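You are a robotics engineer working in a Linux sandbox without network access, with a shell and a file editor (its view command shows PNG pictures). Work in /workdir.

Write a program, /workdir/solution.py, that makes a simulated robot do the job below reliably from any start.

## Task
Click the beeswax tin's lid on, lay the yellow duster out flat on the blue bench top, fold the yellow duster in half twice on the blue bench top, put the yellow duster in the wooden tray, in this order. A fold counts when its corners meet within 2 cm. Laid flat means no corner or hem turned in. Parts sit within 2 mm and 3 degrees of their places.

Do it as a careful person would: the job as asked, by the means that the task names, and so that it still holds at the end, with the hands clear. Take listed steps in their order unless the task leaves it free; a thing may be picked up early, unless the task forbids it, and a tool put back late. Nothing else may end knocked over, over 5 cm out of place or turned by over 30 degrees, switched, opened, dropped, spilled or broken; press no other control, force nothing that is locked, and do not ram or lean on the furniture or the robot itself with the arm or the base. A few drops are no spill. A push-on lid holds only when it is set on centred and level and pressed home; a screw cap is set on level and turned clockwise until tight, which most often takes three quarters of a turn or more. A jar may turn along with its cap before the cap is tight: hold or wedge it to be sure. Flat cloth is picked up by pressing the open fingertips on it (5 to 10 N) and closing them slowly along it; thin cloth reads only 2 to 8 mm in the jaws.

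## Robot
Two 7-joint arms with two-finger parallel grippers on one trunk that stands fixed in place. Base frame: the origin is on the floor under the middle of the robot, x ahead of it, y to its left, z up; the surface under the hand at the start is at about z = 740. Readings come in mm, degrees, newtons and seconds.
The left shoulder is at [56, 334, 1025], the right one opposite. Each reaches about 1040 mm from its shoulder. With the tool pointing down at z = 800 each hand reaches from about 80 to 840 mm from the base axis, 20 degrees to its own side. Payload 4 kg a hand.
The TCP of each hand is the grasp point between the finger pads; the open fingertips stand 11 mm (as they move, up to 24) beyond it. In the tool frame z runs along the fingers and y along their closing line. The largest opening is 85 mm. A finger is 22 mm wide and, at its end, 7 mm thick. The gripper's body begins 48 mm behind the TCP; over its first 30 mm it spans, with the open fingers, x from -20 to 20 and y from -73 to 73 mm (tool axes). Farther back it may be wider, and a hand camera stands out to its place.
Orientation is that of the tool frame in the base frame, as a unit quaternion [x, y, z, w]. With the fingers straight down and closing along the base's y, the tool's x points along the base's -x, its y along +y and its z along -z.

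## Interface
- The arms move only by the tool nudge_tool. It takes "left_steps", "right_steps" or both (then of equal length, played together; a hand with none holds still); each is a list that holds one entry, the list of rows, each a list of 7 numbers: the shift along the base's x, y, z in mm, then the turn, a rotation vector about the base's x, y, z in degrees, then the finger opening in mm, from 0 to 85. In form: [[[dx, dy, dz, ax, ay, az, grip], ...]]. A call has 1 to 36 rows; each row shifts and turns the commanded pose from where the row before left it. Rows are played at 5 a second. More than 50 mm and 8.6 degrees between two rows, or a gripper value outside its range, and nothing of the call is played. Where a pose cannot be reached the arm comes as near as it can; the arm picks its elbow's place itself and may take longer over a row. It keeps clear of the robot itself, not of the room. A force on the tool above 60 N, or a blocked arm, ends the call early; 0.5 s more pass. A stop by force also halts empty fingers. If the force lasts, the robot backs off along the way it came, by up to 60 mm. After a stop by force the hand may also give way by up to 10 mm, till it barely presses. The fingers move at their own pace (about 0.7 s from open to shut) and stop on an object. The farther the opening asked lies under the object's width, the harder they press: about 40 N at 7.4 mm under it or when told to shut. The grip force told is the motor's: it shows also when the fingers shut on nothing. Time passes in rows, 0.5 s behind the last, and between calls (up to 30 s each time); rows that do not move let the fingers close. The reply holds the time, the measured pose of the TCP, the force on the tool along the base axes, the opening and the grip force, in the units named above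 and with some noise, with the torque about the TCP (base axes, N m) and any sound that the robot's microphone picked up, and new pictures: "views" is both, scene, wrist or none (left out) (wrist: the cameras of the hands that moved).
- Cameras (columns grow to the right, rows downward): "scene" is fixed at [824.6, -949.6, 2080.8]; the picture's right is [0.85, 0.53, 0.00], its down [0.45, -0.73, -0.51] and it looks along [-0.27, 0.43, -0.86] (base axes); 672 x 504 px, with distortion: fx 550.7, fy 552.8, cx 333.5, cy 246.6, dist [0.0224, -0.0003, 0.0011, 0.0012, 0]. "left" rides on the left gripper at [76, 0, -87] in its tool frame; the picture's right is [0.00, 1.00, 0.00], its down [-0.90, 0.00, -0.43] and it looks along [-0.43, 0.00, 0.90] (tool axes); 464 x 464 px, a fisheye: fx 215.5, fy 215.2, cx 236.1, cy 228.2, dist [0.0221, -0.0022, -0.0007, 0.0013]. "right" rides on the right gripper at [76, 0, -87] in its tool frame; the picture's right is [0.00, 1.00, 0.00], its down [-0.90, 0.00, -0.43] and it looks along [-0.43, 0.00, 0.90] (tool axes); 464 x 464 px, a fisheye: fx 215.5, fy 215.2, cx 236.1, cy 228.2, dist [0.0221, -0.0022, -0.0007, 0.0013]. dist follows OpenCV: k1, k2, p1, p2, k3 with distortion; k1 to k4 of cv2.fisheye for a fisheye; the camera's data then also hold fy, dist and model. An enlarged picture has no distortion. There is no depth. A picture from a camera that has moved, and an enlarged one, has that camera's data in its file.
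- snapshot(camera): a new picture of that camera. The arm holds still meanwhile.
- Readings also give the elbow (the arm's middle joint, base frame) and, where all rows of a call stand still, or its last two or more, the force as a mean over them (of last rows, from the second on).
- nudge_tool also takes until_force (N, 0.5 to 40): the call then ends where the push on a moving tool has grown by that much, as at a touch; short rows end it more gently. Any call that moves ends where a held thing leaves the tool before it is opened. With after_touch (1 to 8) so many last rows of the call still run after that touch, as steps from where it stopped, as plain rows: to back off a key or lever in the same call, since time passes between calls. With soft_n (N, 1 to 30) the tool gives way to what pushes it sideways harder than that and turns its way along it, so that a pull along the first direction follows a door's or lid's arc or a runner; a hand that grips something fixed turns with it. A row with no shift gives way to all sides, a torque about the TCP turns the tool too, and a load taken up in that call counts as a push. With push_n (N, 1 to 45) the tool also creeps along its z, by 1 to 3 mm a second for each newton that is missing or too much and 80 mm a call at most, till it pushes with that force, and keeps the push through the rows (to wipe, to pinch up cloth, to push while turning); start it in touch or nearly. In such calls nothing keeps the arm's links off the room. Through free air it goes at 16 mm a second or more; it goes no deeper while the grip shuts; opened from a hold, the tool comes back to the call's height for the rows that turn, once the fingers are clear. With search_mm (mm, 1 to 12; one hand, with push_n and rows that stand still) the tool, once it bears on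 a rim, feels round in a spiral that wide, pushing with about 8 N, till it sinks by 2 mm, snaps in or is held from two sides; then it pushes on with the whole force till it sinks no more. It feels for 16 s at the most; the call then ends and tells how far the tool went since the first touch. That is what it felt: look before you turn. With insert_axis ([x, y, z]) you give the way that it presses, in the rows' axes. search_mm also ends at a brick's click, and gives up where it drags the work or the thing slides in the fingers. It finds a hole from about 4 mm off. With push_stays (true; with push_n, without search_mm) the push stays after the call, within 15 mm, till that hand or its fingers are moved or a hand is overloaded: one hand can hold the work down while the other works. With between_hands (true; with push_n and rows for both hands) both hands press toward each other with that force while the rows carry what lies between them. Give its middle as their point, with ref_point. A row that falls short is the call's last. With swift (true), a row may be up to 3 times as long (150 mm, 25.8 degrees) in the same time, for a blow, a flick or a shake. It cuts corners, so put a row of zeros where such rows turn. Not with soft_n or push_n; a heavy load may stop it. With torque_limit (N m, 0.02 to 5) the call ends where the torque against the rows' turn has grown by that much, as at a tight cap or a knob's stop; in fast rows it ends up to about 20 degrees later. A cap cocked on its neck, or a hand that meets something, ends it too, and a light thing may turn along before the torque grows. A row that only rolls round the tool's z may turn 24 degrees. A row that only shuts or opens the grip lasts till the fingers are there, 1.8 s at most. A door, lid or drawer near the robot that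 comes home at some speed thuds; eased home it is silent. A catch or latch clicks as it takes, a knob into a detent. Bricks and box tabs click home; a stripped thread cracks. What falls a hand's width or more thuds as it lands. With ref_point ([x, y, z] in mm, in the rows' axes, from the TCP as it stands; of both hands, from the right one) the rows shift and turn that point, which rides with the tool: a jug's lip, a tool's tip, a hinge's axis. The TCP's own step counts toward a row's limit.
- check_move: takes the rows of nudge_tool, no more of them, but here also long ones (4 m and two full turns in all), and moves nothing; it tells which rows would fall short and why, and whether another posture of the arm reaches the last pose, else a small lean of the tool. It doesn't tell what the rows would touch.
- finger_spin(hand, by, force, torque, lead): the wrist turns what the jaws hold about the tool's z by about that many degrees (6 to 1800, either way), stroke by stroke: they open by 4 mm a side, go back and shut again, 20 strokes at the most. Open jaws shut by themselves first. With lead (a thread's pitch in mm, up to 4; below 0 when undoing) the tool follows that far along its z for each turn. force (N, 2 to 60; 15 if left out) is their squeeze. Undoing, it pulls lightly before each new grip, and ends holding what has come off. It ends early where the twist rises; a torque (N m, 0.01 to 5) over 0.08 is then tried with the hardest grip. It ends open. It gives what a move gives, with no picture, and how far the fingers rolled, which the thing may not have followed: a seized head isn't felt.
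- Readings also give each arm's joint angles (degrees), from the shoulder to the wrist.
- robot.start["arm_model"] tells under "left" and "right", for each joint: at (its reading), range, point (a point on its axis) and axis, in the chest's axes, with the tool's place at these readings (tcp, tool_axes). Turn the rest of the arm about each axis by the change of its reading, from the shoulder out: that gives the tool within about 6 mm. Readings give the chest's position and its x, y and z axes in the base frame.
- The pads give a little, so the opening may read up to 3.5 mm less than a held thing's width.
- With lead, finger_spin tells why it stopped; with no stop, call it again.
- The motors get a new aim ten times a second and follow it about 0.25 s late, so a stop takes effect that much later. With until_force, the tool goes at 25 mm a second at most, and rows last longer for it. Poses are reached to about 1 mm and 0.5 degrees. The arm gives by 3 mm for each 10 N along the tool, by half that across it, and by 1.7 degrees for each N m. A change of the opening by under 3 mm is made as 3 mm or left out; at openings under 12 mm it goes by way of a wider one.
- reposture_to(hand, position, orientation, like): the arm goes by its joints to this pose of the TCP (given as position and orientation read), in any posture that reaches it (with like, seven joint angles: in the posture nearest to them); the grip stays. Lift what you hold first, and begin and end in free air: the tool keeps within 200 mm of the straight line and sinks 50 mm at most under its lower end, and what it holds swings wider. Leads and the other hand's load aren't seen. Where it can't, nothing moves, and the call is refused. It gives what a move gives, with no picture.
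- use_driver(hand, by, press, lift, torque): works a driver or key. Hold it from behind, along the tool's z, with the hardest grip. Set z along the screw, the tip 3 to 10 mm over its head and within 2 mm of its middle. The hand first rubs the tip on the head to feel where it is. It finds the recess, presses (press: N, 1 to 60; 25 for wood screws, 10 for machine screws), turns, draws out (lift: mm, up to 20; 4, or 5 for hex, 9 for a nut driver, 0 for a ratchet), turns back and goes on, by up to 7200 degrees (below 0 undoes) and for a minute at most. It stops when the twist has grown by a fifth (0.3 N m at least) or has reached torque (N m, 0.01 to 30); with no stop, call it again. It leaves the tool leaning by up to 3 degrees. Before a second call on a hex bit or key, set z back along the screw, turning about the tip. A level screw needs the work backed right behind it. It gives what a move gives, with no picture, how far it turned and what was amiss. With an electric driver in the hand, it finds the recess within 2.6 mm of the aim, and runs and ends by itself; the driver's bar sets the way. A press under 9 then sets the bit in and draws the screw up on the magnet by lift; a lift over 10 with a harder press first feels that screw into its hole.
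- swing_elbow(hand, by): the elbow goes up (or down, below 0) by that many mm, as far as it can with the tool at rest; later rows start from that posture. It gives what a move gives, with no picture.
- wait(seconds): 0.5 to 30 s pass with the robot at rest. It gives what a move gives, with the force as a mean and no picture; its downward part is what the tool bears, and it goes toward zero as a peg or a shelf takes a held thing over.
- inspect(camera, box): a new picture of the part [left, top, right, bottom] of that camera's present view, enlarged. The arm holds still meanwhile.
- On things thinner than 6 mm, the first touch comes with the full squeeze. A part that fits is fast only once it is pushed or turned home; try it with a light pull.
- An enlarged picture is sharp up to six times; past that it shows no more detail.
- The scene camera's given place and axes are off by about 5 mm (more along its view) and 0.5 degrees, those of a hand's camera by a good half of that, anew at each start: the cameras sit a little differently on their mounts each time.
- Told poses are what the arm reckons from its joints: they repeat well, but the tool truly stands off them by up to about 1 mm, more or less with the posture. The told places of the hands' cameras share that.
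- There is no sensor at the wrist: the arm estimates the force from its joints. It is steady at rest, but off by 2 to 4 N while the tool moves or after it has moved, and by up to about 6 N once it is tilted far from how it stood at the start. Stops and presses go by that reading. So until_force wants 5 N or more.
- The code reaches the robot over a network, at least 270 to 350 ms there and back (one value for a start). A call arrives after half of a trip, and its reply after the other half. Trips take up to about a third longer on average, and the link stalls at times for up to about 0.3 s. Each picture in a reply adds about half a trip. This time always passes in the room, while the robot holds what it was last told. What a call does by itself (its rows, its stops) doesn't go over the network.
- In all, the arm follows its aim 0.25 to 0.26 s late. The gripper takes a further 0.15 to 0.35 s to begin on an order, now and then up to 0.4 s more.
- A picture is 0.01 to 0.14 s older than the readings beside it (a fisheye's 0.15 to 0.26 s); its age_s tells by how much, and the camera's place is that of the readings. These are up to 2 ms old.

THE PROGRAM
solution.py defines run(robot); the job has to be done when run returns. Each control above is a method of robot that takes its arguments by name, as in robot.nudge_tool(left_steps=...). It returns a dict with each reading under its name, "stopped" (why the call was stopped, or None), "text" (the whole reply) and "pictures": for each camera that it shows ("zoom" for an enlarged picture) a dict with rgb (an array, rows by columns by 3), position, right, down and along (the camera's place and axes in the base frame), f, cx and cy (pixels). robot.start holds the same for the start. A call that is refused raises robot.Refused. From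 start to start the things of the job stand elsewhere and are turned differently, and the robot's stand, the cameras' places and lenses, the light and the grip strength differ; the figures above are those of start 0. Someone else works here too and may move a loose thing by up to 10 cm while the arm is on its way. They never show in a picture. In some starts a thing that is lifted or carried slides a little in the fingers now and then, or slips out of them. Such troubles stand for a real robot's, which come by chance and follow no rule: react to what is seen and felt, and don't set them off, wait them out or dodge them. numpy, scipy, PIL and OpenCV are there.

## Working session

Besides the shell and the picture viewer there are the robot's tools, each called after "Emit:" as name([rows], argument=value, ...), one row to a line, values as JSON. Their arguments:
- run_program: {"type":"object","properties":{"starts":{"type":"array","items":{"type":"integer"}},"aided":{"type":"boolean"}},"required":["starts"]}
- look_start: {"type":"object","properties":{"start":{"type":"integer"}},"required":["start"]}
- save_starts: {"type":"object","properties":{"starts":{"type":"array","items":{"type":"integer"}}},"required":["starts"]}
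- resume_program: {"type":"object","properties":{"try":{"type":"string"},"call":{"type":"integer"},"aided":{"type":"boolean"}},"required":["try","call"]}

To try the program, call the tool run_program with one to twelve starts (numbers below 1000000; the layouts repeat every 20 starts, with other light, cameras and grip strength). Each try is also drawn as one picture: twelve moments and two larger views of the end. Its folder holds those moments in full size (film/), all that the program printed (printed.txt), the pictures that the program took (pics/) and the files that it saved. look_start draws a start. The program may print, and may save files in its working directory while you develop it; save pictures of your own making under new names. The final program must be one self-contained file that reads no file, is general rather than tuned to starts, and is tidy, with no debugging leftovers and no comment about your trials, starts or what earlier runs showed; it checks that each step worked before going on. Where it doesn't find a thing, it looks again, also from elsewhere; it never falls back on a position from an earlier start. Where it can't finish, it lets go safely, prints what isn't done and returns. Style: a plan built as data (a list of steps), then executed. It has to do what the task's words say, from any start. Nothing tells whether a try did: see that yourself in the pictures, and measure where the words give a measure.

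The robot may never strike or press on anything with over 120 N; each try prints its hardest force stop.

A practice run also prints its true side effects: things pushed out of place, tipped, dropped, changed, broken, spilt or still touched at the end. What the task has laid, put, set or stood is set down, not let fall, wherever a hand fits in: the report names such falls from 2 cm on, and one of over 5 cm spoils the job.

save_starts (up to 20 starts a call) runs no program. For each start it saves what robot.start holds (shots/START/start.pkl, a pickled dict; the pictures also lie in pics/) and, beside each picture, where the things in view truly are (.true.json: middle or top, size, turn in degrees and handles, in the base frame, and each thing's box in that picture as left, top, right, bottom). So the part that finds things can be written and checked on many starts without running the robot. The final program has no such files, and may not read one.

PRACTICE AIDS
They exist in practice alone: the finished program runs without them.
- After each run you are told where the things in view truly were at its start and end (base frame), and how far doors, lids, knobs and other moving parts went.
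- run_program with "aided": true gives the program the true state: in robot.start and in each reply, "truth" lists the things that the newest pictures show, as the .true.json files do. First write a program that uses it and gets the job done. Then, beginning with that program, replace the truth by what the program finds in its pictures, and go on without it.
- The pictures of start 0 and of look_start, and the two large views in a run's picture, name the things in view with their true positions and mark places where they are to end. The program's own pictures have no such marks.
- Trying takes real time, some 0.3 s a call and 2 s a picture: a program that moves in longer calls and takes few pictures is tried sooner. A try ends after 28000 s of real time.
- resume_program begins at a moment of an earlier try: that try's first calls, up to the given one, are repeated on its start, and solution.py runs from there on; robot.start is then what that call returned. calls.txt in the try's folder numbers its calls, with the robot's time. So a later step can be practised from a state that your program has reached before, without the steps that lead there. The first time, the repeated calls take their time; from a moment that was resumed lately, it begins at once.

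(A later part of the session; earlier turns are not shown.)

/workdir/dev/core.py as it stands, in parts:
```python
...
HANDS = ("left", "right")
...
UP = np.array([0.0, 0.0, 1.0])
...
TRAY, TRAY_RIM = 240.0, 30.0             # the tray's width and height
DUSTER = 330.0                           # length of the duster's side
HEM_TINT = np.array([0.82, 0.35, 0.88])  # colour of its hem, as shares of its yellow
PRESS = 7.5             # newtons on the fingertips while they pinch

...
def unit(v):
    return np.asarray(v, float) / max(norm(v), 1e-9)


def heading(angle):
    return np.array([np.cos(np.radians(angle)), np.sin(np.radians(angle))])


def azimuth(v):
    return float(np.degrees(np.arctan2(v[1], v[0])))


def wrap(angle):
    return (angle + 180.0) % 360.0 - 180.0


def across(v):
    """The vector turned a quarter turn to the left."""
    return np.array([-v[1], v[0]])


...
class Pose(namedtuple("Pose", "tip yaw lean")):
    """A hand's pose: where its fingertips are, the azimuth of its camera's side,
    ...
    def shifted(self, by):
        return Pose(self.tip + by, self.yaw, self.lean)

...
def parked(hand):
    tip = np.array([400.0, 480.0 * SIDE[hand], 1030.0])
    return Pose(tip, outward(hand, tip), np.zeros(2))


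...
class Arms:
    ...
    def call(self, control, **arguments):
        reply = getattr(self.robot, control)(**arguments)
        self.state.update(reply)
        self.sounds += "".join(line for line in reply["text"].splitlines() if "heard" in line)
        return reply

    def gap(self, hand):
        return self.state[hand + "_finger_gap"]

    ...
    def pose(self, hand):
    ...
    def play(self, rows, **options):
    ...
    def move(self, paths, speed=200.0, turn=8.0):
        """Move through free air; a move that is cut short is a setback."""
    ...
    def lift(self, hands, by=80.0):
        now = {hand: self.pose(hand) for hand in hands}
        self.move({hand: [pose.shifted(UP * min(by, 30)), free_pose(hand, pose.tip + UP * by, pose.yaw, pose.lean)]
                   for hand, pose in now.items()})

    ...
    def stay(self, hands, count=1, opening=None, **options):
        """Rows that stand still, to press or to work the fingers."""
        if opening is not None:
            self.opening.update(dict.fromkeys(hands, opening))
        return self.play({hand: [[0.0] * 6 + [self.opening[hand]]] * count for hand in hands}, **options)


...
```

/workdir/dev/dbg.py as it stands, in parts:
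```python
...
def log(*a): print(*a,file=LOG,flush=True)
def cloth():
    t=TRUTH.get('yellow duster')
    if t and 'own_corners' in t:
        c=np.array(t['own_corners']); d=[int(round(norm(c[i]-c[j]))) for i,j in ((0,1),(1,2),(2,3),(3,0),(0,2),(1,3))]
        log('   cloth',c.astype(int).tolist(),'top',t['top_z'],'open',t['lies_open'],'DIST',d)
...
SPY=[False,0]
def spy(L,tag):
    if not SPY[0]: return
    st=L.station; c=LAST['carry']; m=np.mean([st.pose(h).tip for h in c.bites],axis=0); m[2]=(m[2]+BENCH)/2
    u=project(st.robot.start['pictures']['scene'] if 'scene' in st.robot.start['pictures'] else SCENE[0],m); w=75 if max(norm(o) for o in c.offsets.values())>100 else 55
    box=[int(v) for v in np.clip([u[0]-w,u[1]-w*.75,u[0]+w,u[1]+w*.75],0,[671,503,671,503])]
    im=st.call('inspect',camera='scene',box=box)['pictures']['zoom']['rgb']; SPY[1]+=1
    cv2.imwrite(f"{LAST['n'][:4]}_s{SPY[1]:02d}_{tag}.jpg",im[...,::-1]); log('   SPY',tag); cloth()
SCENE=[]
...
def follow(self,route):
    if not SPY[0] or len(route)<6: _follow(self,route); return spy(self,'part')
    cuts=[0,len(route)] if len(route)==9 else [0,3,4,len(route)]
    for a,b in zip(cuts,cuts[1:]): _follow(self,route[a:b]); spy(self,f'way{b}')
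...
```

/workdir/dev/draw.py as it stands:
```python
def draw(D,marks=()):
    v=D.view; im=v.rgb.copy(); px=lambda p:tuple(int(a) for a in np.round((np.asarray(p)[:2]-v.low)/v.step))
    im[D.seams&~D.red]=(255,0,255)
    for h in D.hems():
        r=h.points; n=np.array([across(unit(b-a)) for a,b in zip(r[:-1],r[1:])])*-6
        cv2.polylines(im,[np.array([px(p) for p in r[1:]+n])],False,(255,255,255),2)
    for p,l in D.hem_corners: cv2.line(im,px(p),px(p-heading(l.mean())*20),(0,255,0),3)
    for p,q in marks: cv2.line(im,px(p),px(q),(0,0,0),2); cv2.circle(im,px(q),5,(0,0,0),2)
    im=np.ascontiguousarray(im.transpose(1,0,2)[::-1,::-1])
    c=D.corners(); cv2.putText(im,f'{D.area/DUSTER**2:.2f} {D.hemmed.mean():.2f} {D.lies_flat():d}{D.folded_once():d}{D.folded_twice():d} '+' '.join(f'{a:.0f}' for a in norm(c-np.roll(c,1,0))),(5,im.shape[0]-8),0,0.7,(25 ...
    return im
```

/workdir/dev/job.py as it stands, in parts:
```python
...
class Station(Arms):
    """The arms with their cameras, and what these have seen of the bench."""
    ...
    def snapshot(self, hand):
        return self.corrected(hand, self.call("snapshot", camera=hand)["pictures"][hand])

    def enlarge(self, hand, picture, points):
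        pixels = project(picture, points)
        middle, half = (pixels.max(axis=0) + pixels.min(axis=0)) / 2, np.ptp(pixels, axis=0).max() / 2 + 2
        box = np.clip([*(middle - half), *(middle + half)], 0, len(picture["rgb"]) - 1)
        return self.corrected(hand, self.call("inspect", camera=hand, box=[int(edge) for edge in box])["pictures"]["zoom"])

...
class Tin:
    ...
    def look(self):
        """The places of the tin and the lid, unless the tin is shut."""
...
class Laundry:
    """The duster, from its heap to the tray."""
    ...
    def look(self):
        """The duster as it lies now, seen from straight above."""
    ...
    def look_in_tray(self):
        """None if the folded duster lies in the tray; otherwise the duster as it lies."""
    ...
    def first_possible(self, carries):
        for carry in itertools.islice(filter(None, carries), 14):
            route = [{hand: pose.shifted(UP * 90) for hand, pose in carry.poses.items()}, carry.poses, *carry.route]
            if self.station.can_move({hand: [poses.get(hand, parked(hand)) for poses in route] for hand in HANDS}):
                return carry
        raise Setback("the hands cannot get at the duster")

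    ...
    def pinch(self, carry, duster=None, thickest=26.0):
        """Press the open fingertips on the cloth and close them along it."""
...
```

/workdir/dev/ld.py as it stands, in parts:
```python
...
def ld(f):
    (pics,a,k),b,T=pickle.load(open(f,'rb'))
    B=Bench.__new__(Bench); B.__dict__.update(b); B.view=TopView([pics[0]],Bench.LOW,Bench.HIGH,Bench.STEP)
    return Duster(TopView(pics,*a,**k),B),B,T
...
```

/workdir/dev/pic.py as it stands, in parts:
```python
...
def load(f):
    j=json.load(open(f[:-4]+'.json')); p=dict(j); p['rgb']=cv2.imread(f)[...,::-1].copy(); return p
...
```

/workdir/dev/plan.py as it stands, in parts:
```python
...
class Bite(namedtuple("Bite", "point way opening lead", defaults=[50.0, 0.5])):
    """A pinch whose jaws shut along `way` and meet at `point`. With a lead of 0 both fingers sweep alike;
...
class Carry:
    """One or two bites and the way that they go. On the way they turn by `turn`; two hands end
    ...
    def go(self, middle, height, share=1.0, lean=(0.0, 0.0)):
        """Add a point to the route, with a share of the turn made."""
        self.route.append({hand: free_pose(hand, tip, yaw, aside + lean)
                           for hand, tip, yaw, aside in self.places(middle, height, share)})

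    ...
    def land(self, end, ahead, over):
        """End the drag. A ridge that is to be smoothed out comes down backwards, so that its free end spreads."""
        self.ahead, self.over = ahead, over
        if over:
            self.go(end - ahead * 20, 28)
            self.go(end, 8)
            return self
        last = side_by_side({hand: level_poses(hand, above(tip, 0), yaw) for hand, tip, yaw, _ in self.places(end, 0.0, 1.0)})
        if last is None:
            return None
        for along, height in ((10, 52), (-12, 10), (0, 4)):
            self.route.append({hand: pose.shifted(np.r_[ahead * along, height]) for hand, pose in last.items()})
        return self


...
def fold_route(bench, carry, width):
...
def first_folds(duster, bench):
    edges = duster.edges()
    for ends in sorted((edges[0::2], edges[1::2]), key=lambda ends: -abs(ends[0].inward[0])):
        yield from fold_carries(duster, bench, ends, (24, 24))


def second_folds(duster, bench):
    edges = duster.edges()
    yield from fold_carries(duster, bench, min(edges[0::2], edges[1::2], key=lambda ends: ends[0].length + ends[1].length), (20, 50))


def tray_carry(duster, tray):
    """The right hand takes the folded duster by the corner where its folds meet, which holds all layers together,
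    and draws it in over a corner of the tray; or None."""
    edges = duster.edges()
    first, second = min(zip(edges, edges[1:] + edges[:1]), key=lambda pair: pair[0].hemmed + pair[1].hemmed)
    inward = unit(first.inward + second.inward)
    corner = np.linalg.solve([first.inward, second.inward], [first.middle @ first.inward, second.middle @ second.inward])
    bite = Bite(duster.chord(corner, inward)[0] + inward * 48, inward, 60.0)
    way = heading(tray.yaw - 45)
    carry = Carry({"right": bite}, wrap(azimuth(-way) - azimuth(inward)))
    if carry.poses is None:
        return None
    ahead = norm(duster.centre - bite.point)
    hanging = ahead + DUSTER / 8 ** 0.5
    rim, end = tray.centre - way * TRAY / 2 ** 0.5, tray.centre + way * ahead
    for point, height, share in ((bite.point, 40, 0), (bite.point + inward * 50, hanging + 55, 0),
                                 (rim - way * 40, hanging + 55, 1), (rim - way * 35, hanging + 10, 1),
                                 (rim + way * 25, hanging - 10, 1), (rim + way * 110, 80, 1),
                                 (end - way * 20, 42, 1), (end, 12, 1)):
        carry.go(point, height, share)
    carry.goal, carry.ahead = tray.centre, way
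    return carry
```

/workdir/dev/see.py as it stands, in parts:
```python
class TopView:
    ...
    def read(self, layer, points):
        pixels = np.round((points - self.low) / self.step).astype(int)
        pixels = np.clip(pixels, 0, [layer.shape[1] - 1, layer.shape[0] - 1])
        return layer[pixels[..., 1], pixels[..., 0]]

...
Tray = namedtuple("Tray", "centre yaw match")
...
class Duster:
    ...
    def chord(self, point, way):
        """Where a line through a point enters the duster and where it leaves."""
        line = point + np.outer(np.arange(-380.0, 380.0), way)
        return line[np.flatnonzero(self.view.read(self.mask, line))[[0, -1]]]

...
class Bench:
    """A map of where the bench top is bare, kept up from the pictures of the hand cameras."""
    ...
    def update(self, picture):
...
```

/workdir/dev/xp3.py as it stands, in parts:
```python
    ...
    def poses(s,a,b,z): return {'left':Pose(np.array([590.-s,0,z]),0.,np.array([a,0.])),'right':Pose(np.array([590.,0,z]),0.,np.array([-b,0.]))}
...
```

View /workdir/dev/s.png

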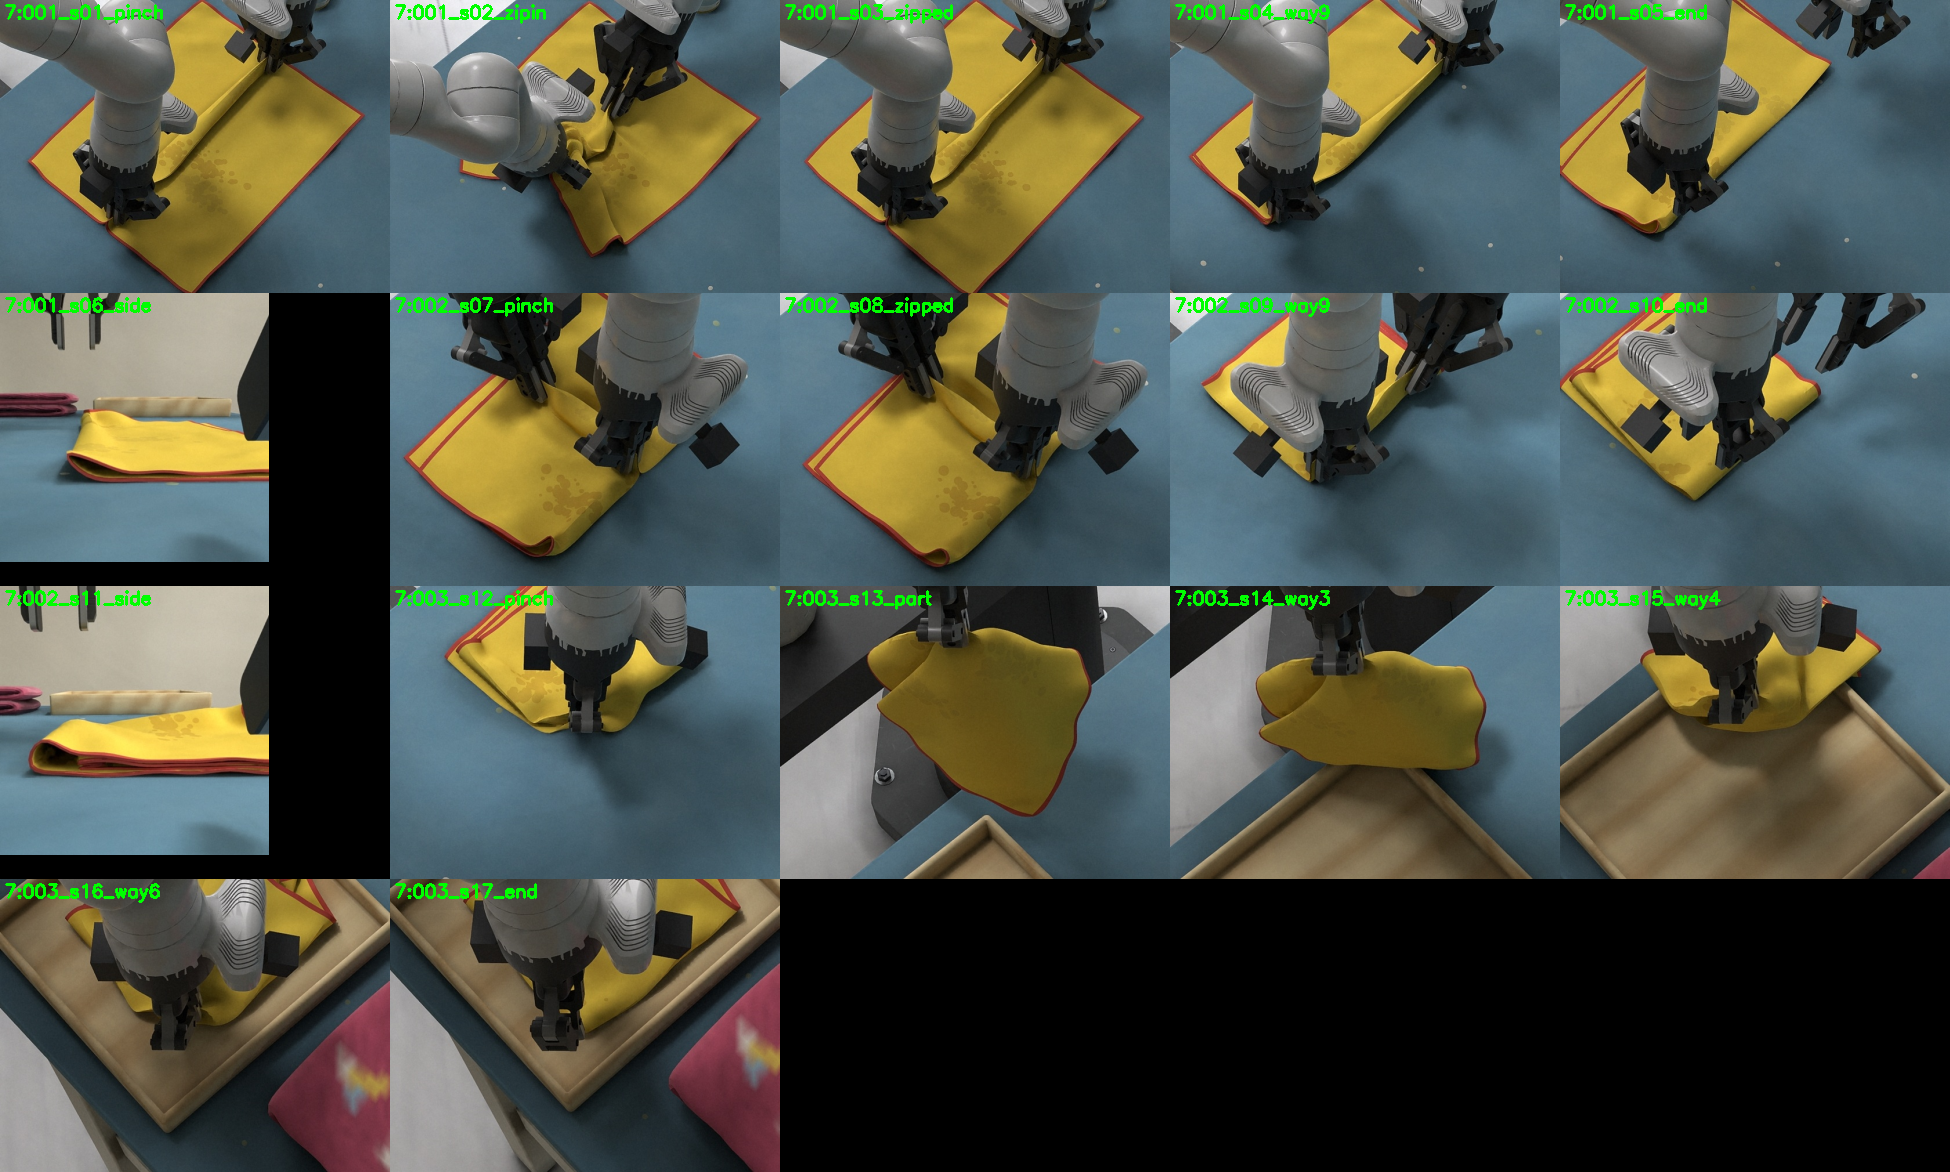

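```bash
cd /workdir/dev
python3 - <<'E'
s=open('plan.py').read()
s=s.replace('''            self.go(end - ahead * 20, 28)
            self.go(end, 8)''','''            self.go(end - ahead * 20, 32)
            self.go(end, LANDING)''')
i=s.index('def second_folds')
s=s[:i]+'''def second_folds(duster, bench):
    """The same for the folded duster, which is narrow enough for the right hand alone."""
    edges = duster.edges()
    ends = min(edges[0::2], edges[1::2], key=lambda ends: ends[0].length + ends[1].length)
    way = unit(ends[0].inward - ends[1].inward)
    middle = duster.chord((ends[0].middle + ends[1].middle) / 2, across(way)).mean(axis=0)
    for turn in sorted((wrap(-azimuth(way)), wrap(-azimuth(-way))), key=abs):
        carry = Carry({"right": Bite(middle, way, 78.0, 0.0)}, turn)
        if carry.poses:
            yield fold_route(bench, carry, DUSTER / 2)


def tray_carry(bite, tray, bench):
    """The right hand takes the ridge that its last pinch left and draws the duster in over the tray's front rim; or None."""
    way = heading(tray.yaw)
    carry = Carry({"right": bite}, wrap(azimuth(-way) - azimuth(bite.way)))
    if carry.poses is None:
        return None
    rim = tray.centre - way * TRAY / 2
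    start, end = rim - way * (max(rim[0] - bench.front, 0) + 32), tray.centre + way * 48
    carry.go(bite.point + bite.way * 15, 100, 0)
    carry.go(bite.point + bite.way * 70, 205, 0)
    for point, height in ((start, 215), (start, 105), (rim + way * 22, 92)):
        carry.go(point, height, lean=way * -18.0)
    carry.go(end - way * 20, 42)
    carry.go(end, LANDING + 5)
    carry.goal, carry.ahead, carry.over = tray.centre, way, True
    return carry


'''
open('plan.py','w').write(s)
s=open('core.py').read()
s=s.replace('''PRESS = 7.5 ''','''LANDING = 14.0          # height of the fingertips when they let go of a fold
PRESS = 7.5 ''')
open('core.py','w').write(s)
E
cat > xp2.py <<'E'
def side(L,x,y,tag):
    st=L.station; st.opening['left']=85.
    p=Pose(np.array([x,y+50,768.]),90.,np.array([0,-48.]))
    st.move({'left':[Pose(st.pose('left').tip+UP*40,st.pose('left').yaw,st.pose('left').lean),p.shifted(UP*70),p]},300,16)
    peek(L,x,y,tag)
def peek(L,x,y,tag):
    st=L.station
    pic=st.snapshot('left'); z=st.enlarge('left',pic,np.array([[x-70,y,740],[x+50,y,740],[x,y,790.]]))
    SPY[1]+=1; cv2.imwrite(f"{LAST['n'][:4]}_s{SPY[1]:02d}_{tag}.jpg",z['rgb'][::-1,::-1,::-1]); log('   PEEK',tag); cloth()
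def away(L): L.station.move({'left':[L.station.pose('left').shifted(np.array([0,30,120.])),parked('left')]},300,16)
def tip(L,c,far=32):
    st=L.station; st.opening.update({h:st.gap(h)+24 for h in c.bites}); st.stay(c.bites)
    now={h:st.pose(h) for h in c.bites}
    st.move({h:[p.shifted(np.r_[c.ahead*8,6]),p.shifted(np.r_[c.ahead*far,10]),p.shifted(np.r_[c.ahead*far,80])] for h,p in now.items()},[60,80,200])
def run(robot):
    st=Station(robot); L=Laundry(st)
    SCENE.append(st.call('snapshot',camera='scene')['pictures']['scene'])
    st.bench=Bench([st.snapshot(h) for h in HANDS]); st.bench.tin=np.array([493.,283.]); log('front',st.bench.front)
    st.camera_error={'left':np.array([1.7,-.6,0])}
    L.place=np.array([545.,0]); D=L.look()
    SPY[0]=True
    c=L.first_possible(first_folds(D,st.bench)); L.pinch(c,D); L.follow(c.route); tip(L,c); spy(L,'end')
    L.place=c.goal; D=L.look()
    c=L.first_possible(second_folds(D,st.bench)); L.pinch(c,D); L.follow(c.route)
    P=st.pose('right'); x,y=P.tip[0],P.tip[1]+95
    side(L,x,y,'held')
    st.stay(['right'],1,st.gap('right')+24); st.lift(['right'],70); peek(L,x,y,'free'); spy(L,'free')
    st.opening['right']=56.
    g=P.shifted(np.array([25,0,-2.5]))
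    st.move({'right':[g.shifted(UP*60),g]},[200,60]); peek(L,x,y,'down')
    st.opening['right']=0.
    st.play({'right':[[-25*s,0,2.5*s,0,0,0,0] for s in (.35,.35,.2,.08,.02,0)]}); peek(L,x,y,'shut'); away(L)
    tray=Tray(np.array([493.,-460]),-1,1)
    k=tray_carry(Bite(P.tip[:2],heading(180),56.),tray,st.bench); LAST['carry']=k
    dy=P.yaw-k.poses['right'].yaw; log('dyaw',dy)
    k.route=[{'right':Pose(r['right'].tip,r['right'].yaw+dy,r['right'].lean)} for r in k.route]
    L.follow(k.route); tip(L,k); spy(L,'end')
    L.tray=tray; L.look_in_tray()
E
./mk.sh core.py see.py plan.py job.py draw.py dbg.py xp2.py; python3 - <<'E'
exec(open('ld.py').read())
D,B,T=ld('../runs/033_start7/x002_look.pkl')
for c in list(second_folds(D,B))+[tray_carry(Bite(np.array([520.,-60]),heading(180),56.),Tray(np.array([493.,-460]),-1,1),B)]:
    print(c.bites,c.turn,c.poses)
    for r in c.route: print(*[f'{p.tip} {p.yaw:.0f} {p.lean}' for p in r.values()])
import json,glob
for s in range(20):
    d={}
    for f in glob.glob(f'../shots/{s}/pics/*.true.json'):
        for t in (lambda j: j if isinstance(j,list) else j.get('things',j))(json.load(open(f))): d[t['name']]=t
    t=d.get('duster tray'); b=d.get('blue bench top'); print(s,t and (t['top'],t['yaw']),b and b['top'])
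E
```

```text
{'right': Bite(point=array([533., -33.]), way=array([-0.,  1.]), opening=78.0, lead=0.0)} 88.71203948678402 {'right': Pose(tip=array([533., -33., 735.]), yaw=1.2879605132159782, lean=array([0., 0.]))}
[533. -33. 840.] 1 [0. 0.]
[522. -35. 915.] 10 [0. 0.]
[470. -48. 920.] 50 [0. 0.]
[418. -60. 920.] 90 [0. 0.]
[306. -60. 915.] 90 [-18.   0.]
[306. -60. 795.] 90 [-18.   0.]
[360. -60. 788.] 90 [-18.   0.]
[500. -60. 772.] 90 [0. 0.]
[520. -60. 754.] 90 [0. 0.]
{'right': Bite(point=array([533., -33.]), way=array([-0.,  1.]), opening=78.0, lead=0.0)} -91.28796051321598 {'right': Pose(tip=array([533., -33., 735.]), yaw=1.2879605132159782, lean=array([0., 0.]))}
[533. -33. 840.] 1 [0. 0.]
[522. -35. 915.] -8 [0. 0.]
[470. -48. 920.] -49 [0. 0.]
[418. -60. 920.] -90 [0. 0.]
[306. -60. 915.] -90 [-18.   0.]
[306. -60. 795.] -90 [-18.   0.]
[360. -60. 788.] -90 [-18.   0.]
[500. -60. 772.] -90 [0. 0.]
[520. -60. 754.] -90 [0. 0.]
{'right': Bite(point=array([520., -60.]), way=array([-1.,  0.]), opening=56.0, lead=0.5)} -1.0 {'right': Pose(tip=array([548., -60., 740.]), yaw=90.0, lean=array([0., 0.]))}
[505. -60. 840.] 90 [0. 0.]
[450. -60. 945.] 90 [0. 0.]
[ 306. -457.  955.] 89 [-18.   0.]
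[ 306. -457.  845.] 89 [-18.   0.]
[ 395. -458.  832.] 89 [-18.   0.]
[ 521. -460.  782.] 89 [0. 0.]
[ 541. -461.  759.] 89 [0. 0.]
0 ([391.0, -471.0, 745.0], -87.0) [528.0, -60.0, 740.0]
1 ([483.0, -326.0, 745.0], -95.0) [628.0, -10.0, 740.0]
2 ([531.0, -470.0, 745.0], -96.0) [678.0, -60.0, 740.0]
3 ([427.0, -437.0, 745.0], -91.0) [578.0, -10.0, 740.0]
4 ([388.0, -473.0, 745.0], -96.0) [528.0, -60.0, 740.0]
5 ([489.0, -358.0, 745.0], -94.0) [628.0, 40.0, 740.0]
6 ([523.0, -404.0, 745.0], -95.0) [678.0, -10.0, 740.0]
7 ([491.0, -460.0, 745.0], -91.0) [628.0, -10.0, 740.0]
8 ([380.0, -414.0, 745.0], -94.0) [528.0, -10.0, 740.0]
9 ([477.0, -574.0, 745.0], -84.0) [628.0, -160.0, 740.0]
10 ([414.0, -450.0, 745.0], -90.0) [578.0, -60.0, 740.0]
11 ([384.0, -520.0, 745.0], -85.0) [528.0, -110.0, 740.0]
12 ([485.0, -452.0, 745.0], -89.0) [628.0, -60.0, 740.0]
13 ([575.0, -466.0, 745.0], -87.0) [728.0, -10.0, 740.0]
14 ([518.0, -420.0, 745.0], -90.0) [678.0, -60.0, 740.0]
15 ([531.0, -483.0, 745.0], -92.0) [678.0, -110.0, 740.0]
16 ([445.0, -406.0, 745.0], -87.0) [578.0, -10.0, 740.0]
17 ([438.0, -425.0, 745.0], -96.0) [578.0, -10.0, 740.0]
18 ([415.0, -485.0, 745.0], -89.0) [578.0, -60.0, 740.0]
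19 ([587.0, -475.0, 745.0], -97.0) [728.0, -60.0, 740.0]
```

```bash
cd /workdir/dev; ls -la; wc -l *.py
```

```text
total 15648
drwxr-xr-x 5 agent agent    4096 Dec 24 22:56 .
drwxr-xr-x 7 agent agent    4096 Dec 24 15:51 ..
-rw-r--r-- 1 agent agent     703 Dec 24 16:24 brief.py
-rw-r--r-- 1 agent agent    1093 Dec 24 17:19 colors.py
-rw-r--r-- 1 agent agent   11682 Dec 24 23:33 core.py
-rw-r--r-- 1 agent agent 2887043 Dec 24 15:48 d.png
-rw-r--r-- 1 agent agent    5585 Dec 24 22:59 dbg.py
-rw-r--r-- 1 agent agent     845 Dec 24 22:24 draw.py
-rwxr-xr-x 1 agent agent     312 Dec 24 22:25 f.sh
-rw-r--r-- 1 agent agent     751 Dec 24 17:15 heaps.py
-rw-r--r-- 1 agent agent   21966 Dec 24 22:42 job.py
-rw-r--r-- 1 agent agent     962 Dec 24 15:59 kin.py
-rwxr-xr-x 1 agent agent     261 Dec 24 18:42 lb.sh
-rw-r--r-- 1 agent agent    1252 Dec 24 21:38 ld.py
-rwxr-xr-x 1 agent agent     151 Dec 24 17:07 lg.sh
-rwxr-xr-x 1 agent agent     290 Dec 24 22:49 lg2.sh
-rw-r--r-- 1 agent agent       0 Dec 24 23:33 log.txt
-rw-r--r-- 1 agent agent    1170 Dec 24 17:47 looks.py
-rwxr-xr-x 1 agent agent      55 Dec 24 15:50 mk.sh
-rw-r--r-- 1 agent agent     437 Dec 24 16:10 multi.py
drwxr-xr-x 2 agent agent    4096 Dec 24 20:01 old
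drwxr-xr-x 2 agent agent    4096 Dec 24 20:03 old2
-rw-r--r-- 1 agent agent     311 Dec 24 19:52 pic.py
-rw-r--r-- 1 agent agent   13476 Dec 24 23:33 plan.py
-rw-r--r-- 1 agent agent 2456435 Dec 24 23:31 s.png
-rw-r--r-- 1 agent agent 3270561 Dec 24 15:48 scene0.png
-rw-r--r-- 1 agent agent 2945030 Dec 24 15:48 scene12.png
-rw-r--r-- 1 agent agent 1026844 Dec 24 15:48 scene18.png
-rw-r--r-- 1 agent agent 3192662 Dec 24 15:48 scene6.png
-rw-r--r-- 1 agent agent   18598 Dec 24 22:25 see.py
-rw-r--r-- 1 agent agent     348 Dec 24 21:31 sh.py
-rw-r--r-- 1 agent agent     679 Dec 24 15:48 sheet.py
-rw-r--r-- 1 agent agent     507 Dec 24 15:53 show.py
-rw-r--r-- 1 agent agent     274 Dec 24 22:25 sj.py
-rw-r--r-- 1 agent agent    1119 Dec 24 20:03 t1.py
-rw-r--r-- 1 agent agent     524 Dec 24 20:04 t2.py
-rw-r--r-- 1 agent agent    1867 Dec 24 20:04 t3.py
-rw-r--r-- 1 agent agent     699 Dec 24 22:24 t4.py
-rw-r--r-- 1 agent agent     848 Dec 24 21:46 t5.py
-rw-r--r-- 1 agent agent     406 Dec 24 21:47 t6.py
-rw-r--r-- 1 agent agent     653 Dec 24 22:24 t7.py
-rw-r--r-- 1 agent agent     550 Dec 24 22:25 t8.py
drwxr-xr-x 2 agent agent    4096 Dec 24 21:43 v025
-rw-r--r-- 1 agent agent    2181 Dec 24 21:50 xp.py
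-rw-r--r-- 1 agent agent    2319 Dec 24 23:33 xp2.py
-rw-r--r-- 1 agent agent     932 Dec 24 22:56 xp3.py
   12 brief.py
   19 colors.py
  279 core.py
   87 dbg.py
   11 draw.py
   14 heaps.py
  433 job.py
   18 kin.py
   21 ld.py
   14 looks.py
    9 multi.py
    8 pic.py
  243 plan.py
  344 see.py
    7 sh.py
   14 sheet.py
    9 show.py
    4 sj.py
   15 t1.py
   11 t2.py
   23 t3.py
    9 t4.py
   17 t5.py
   10 t6.py
    9 t7.py
    6 t8.py
   38 xp.py
   38 xp2.py
   13 xp3.py
 1735 total
```

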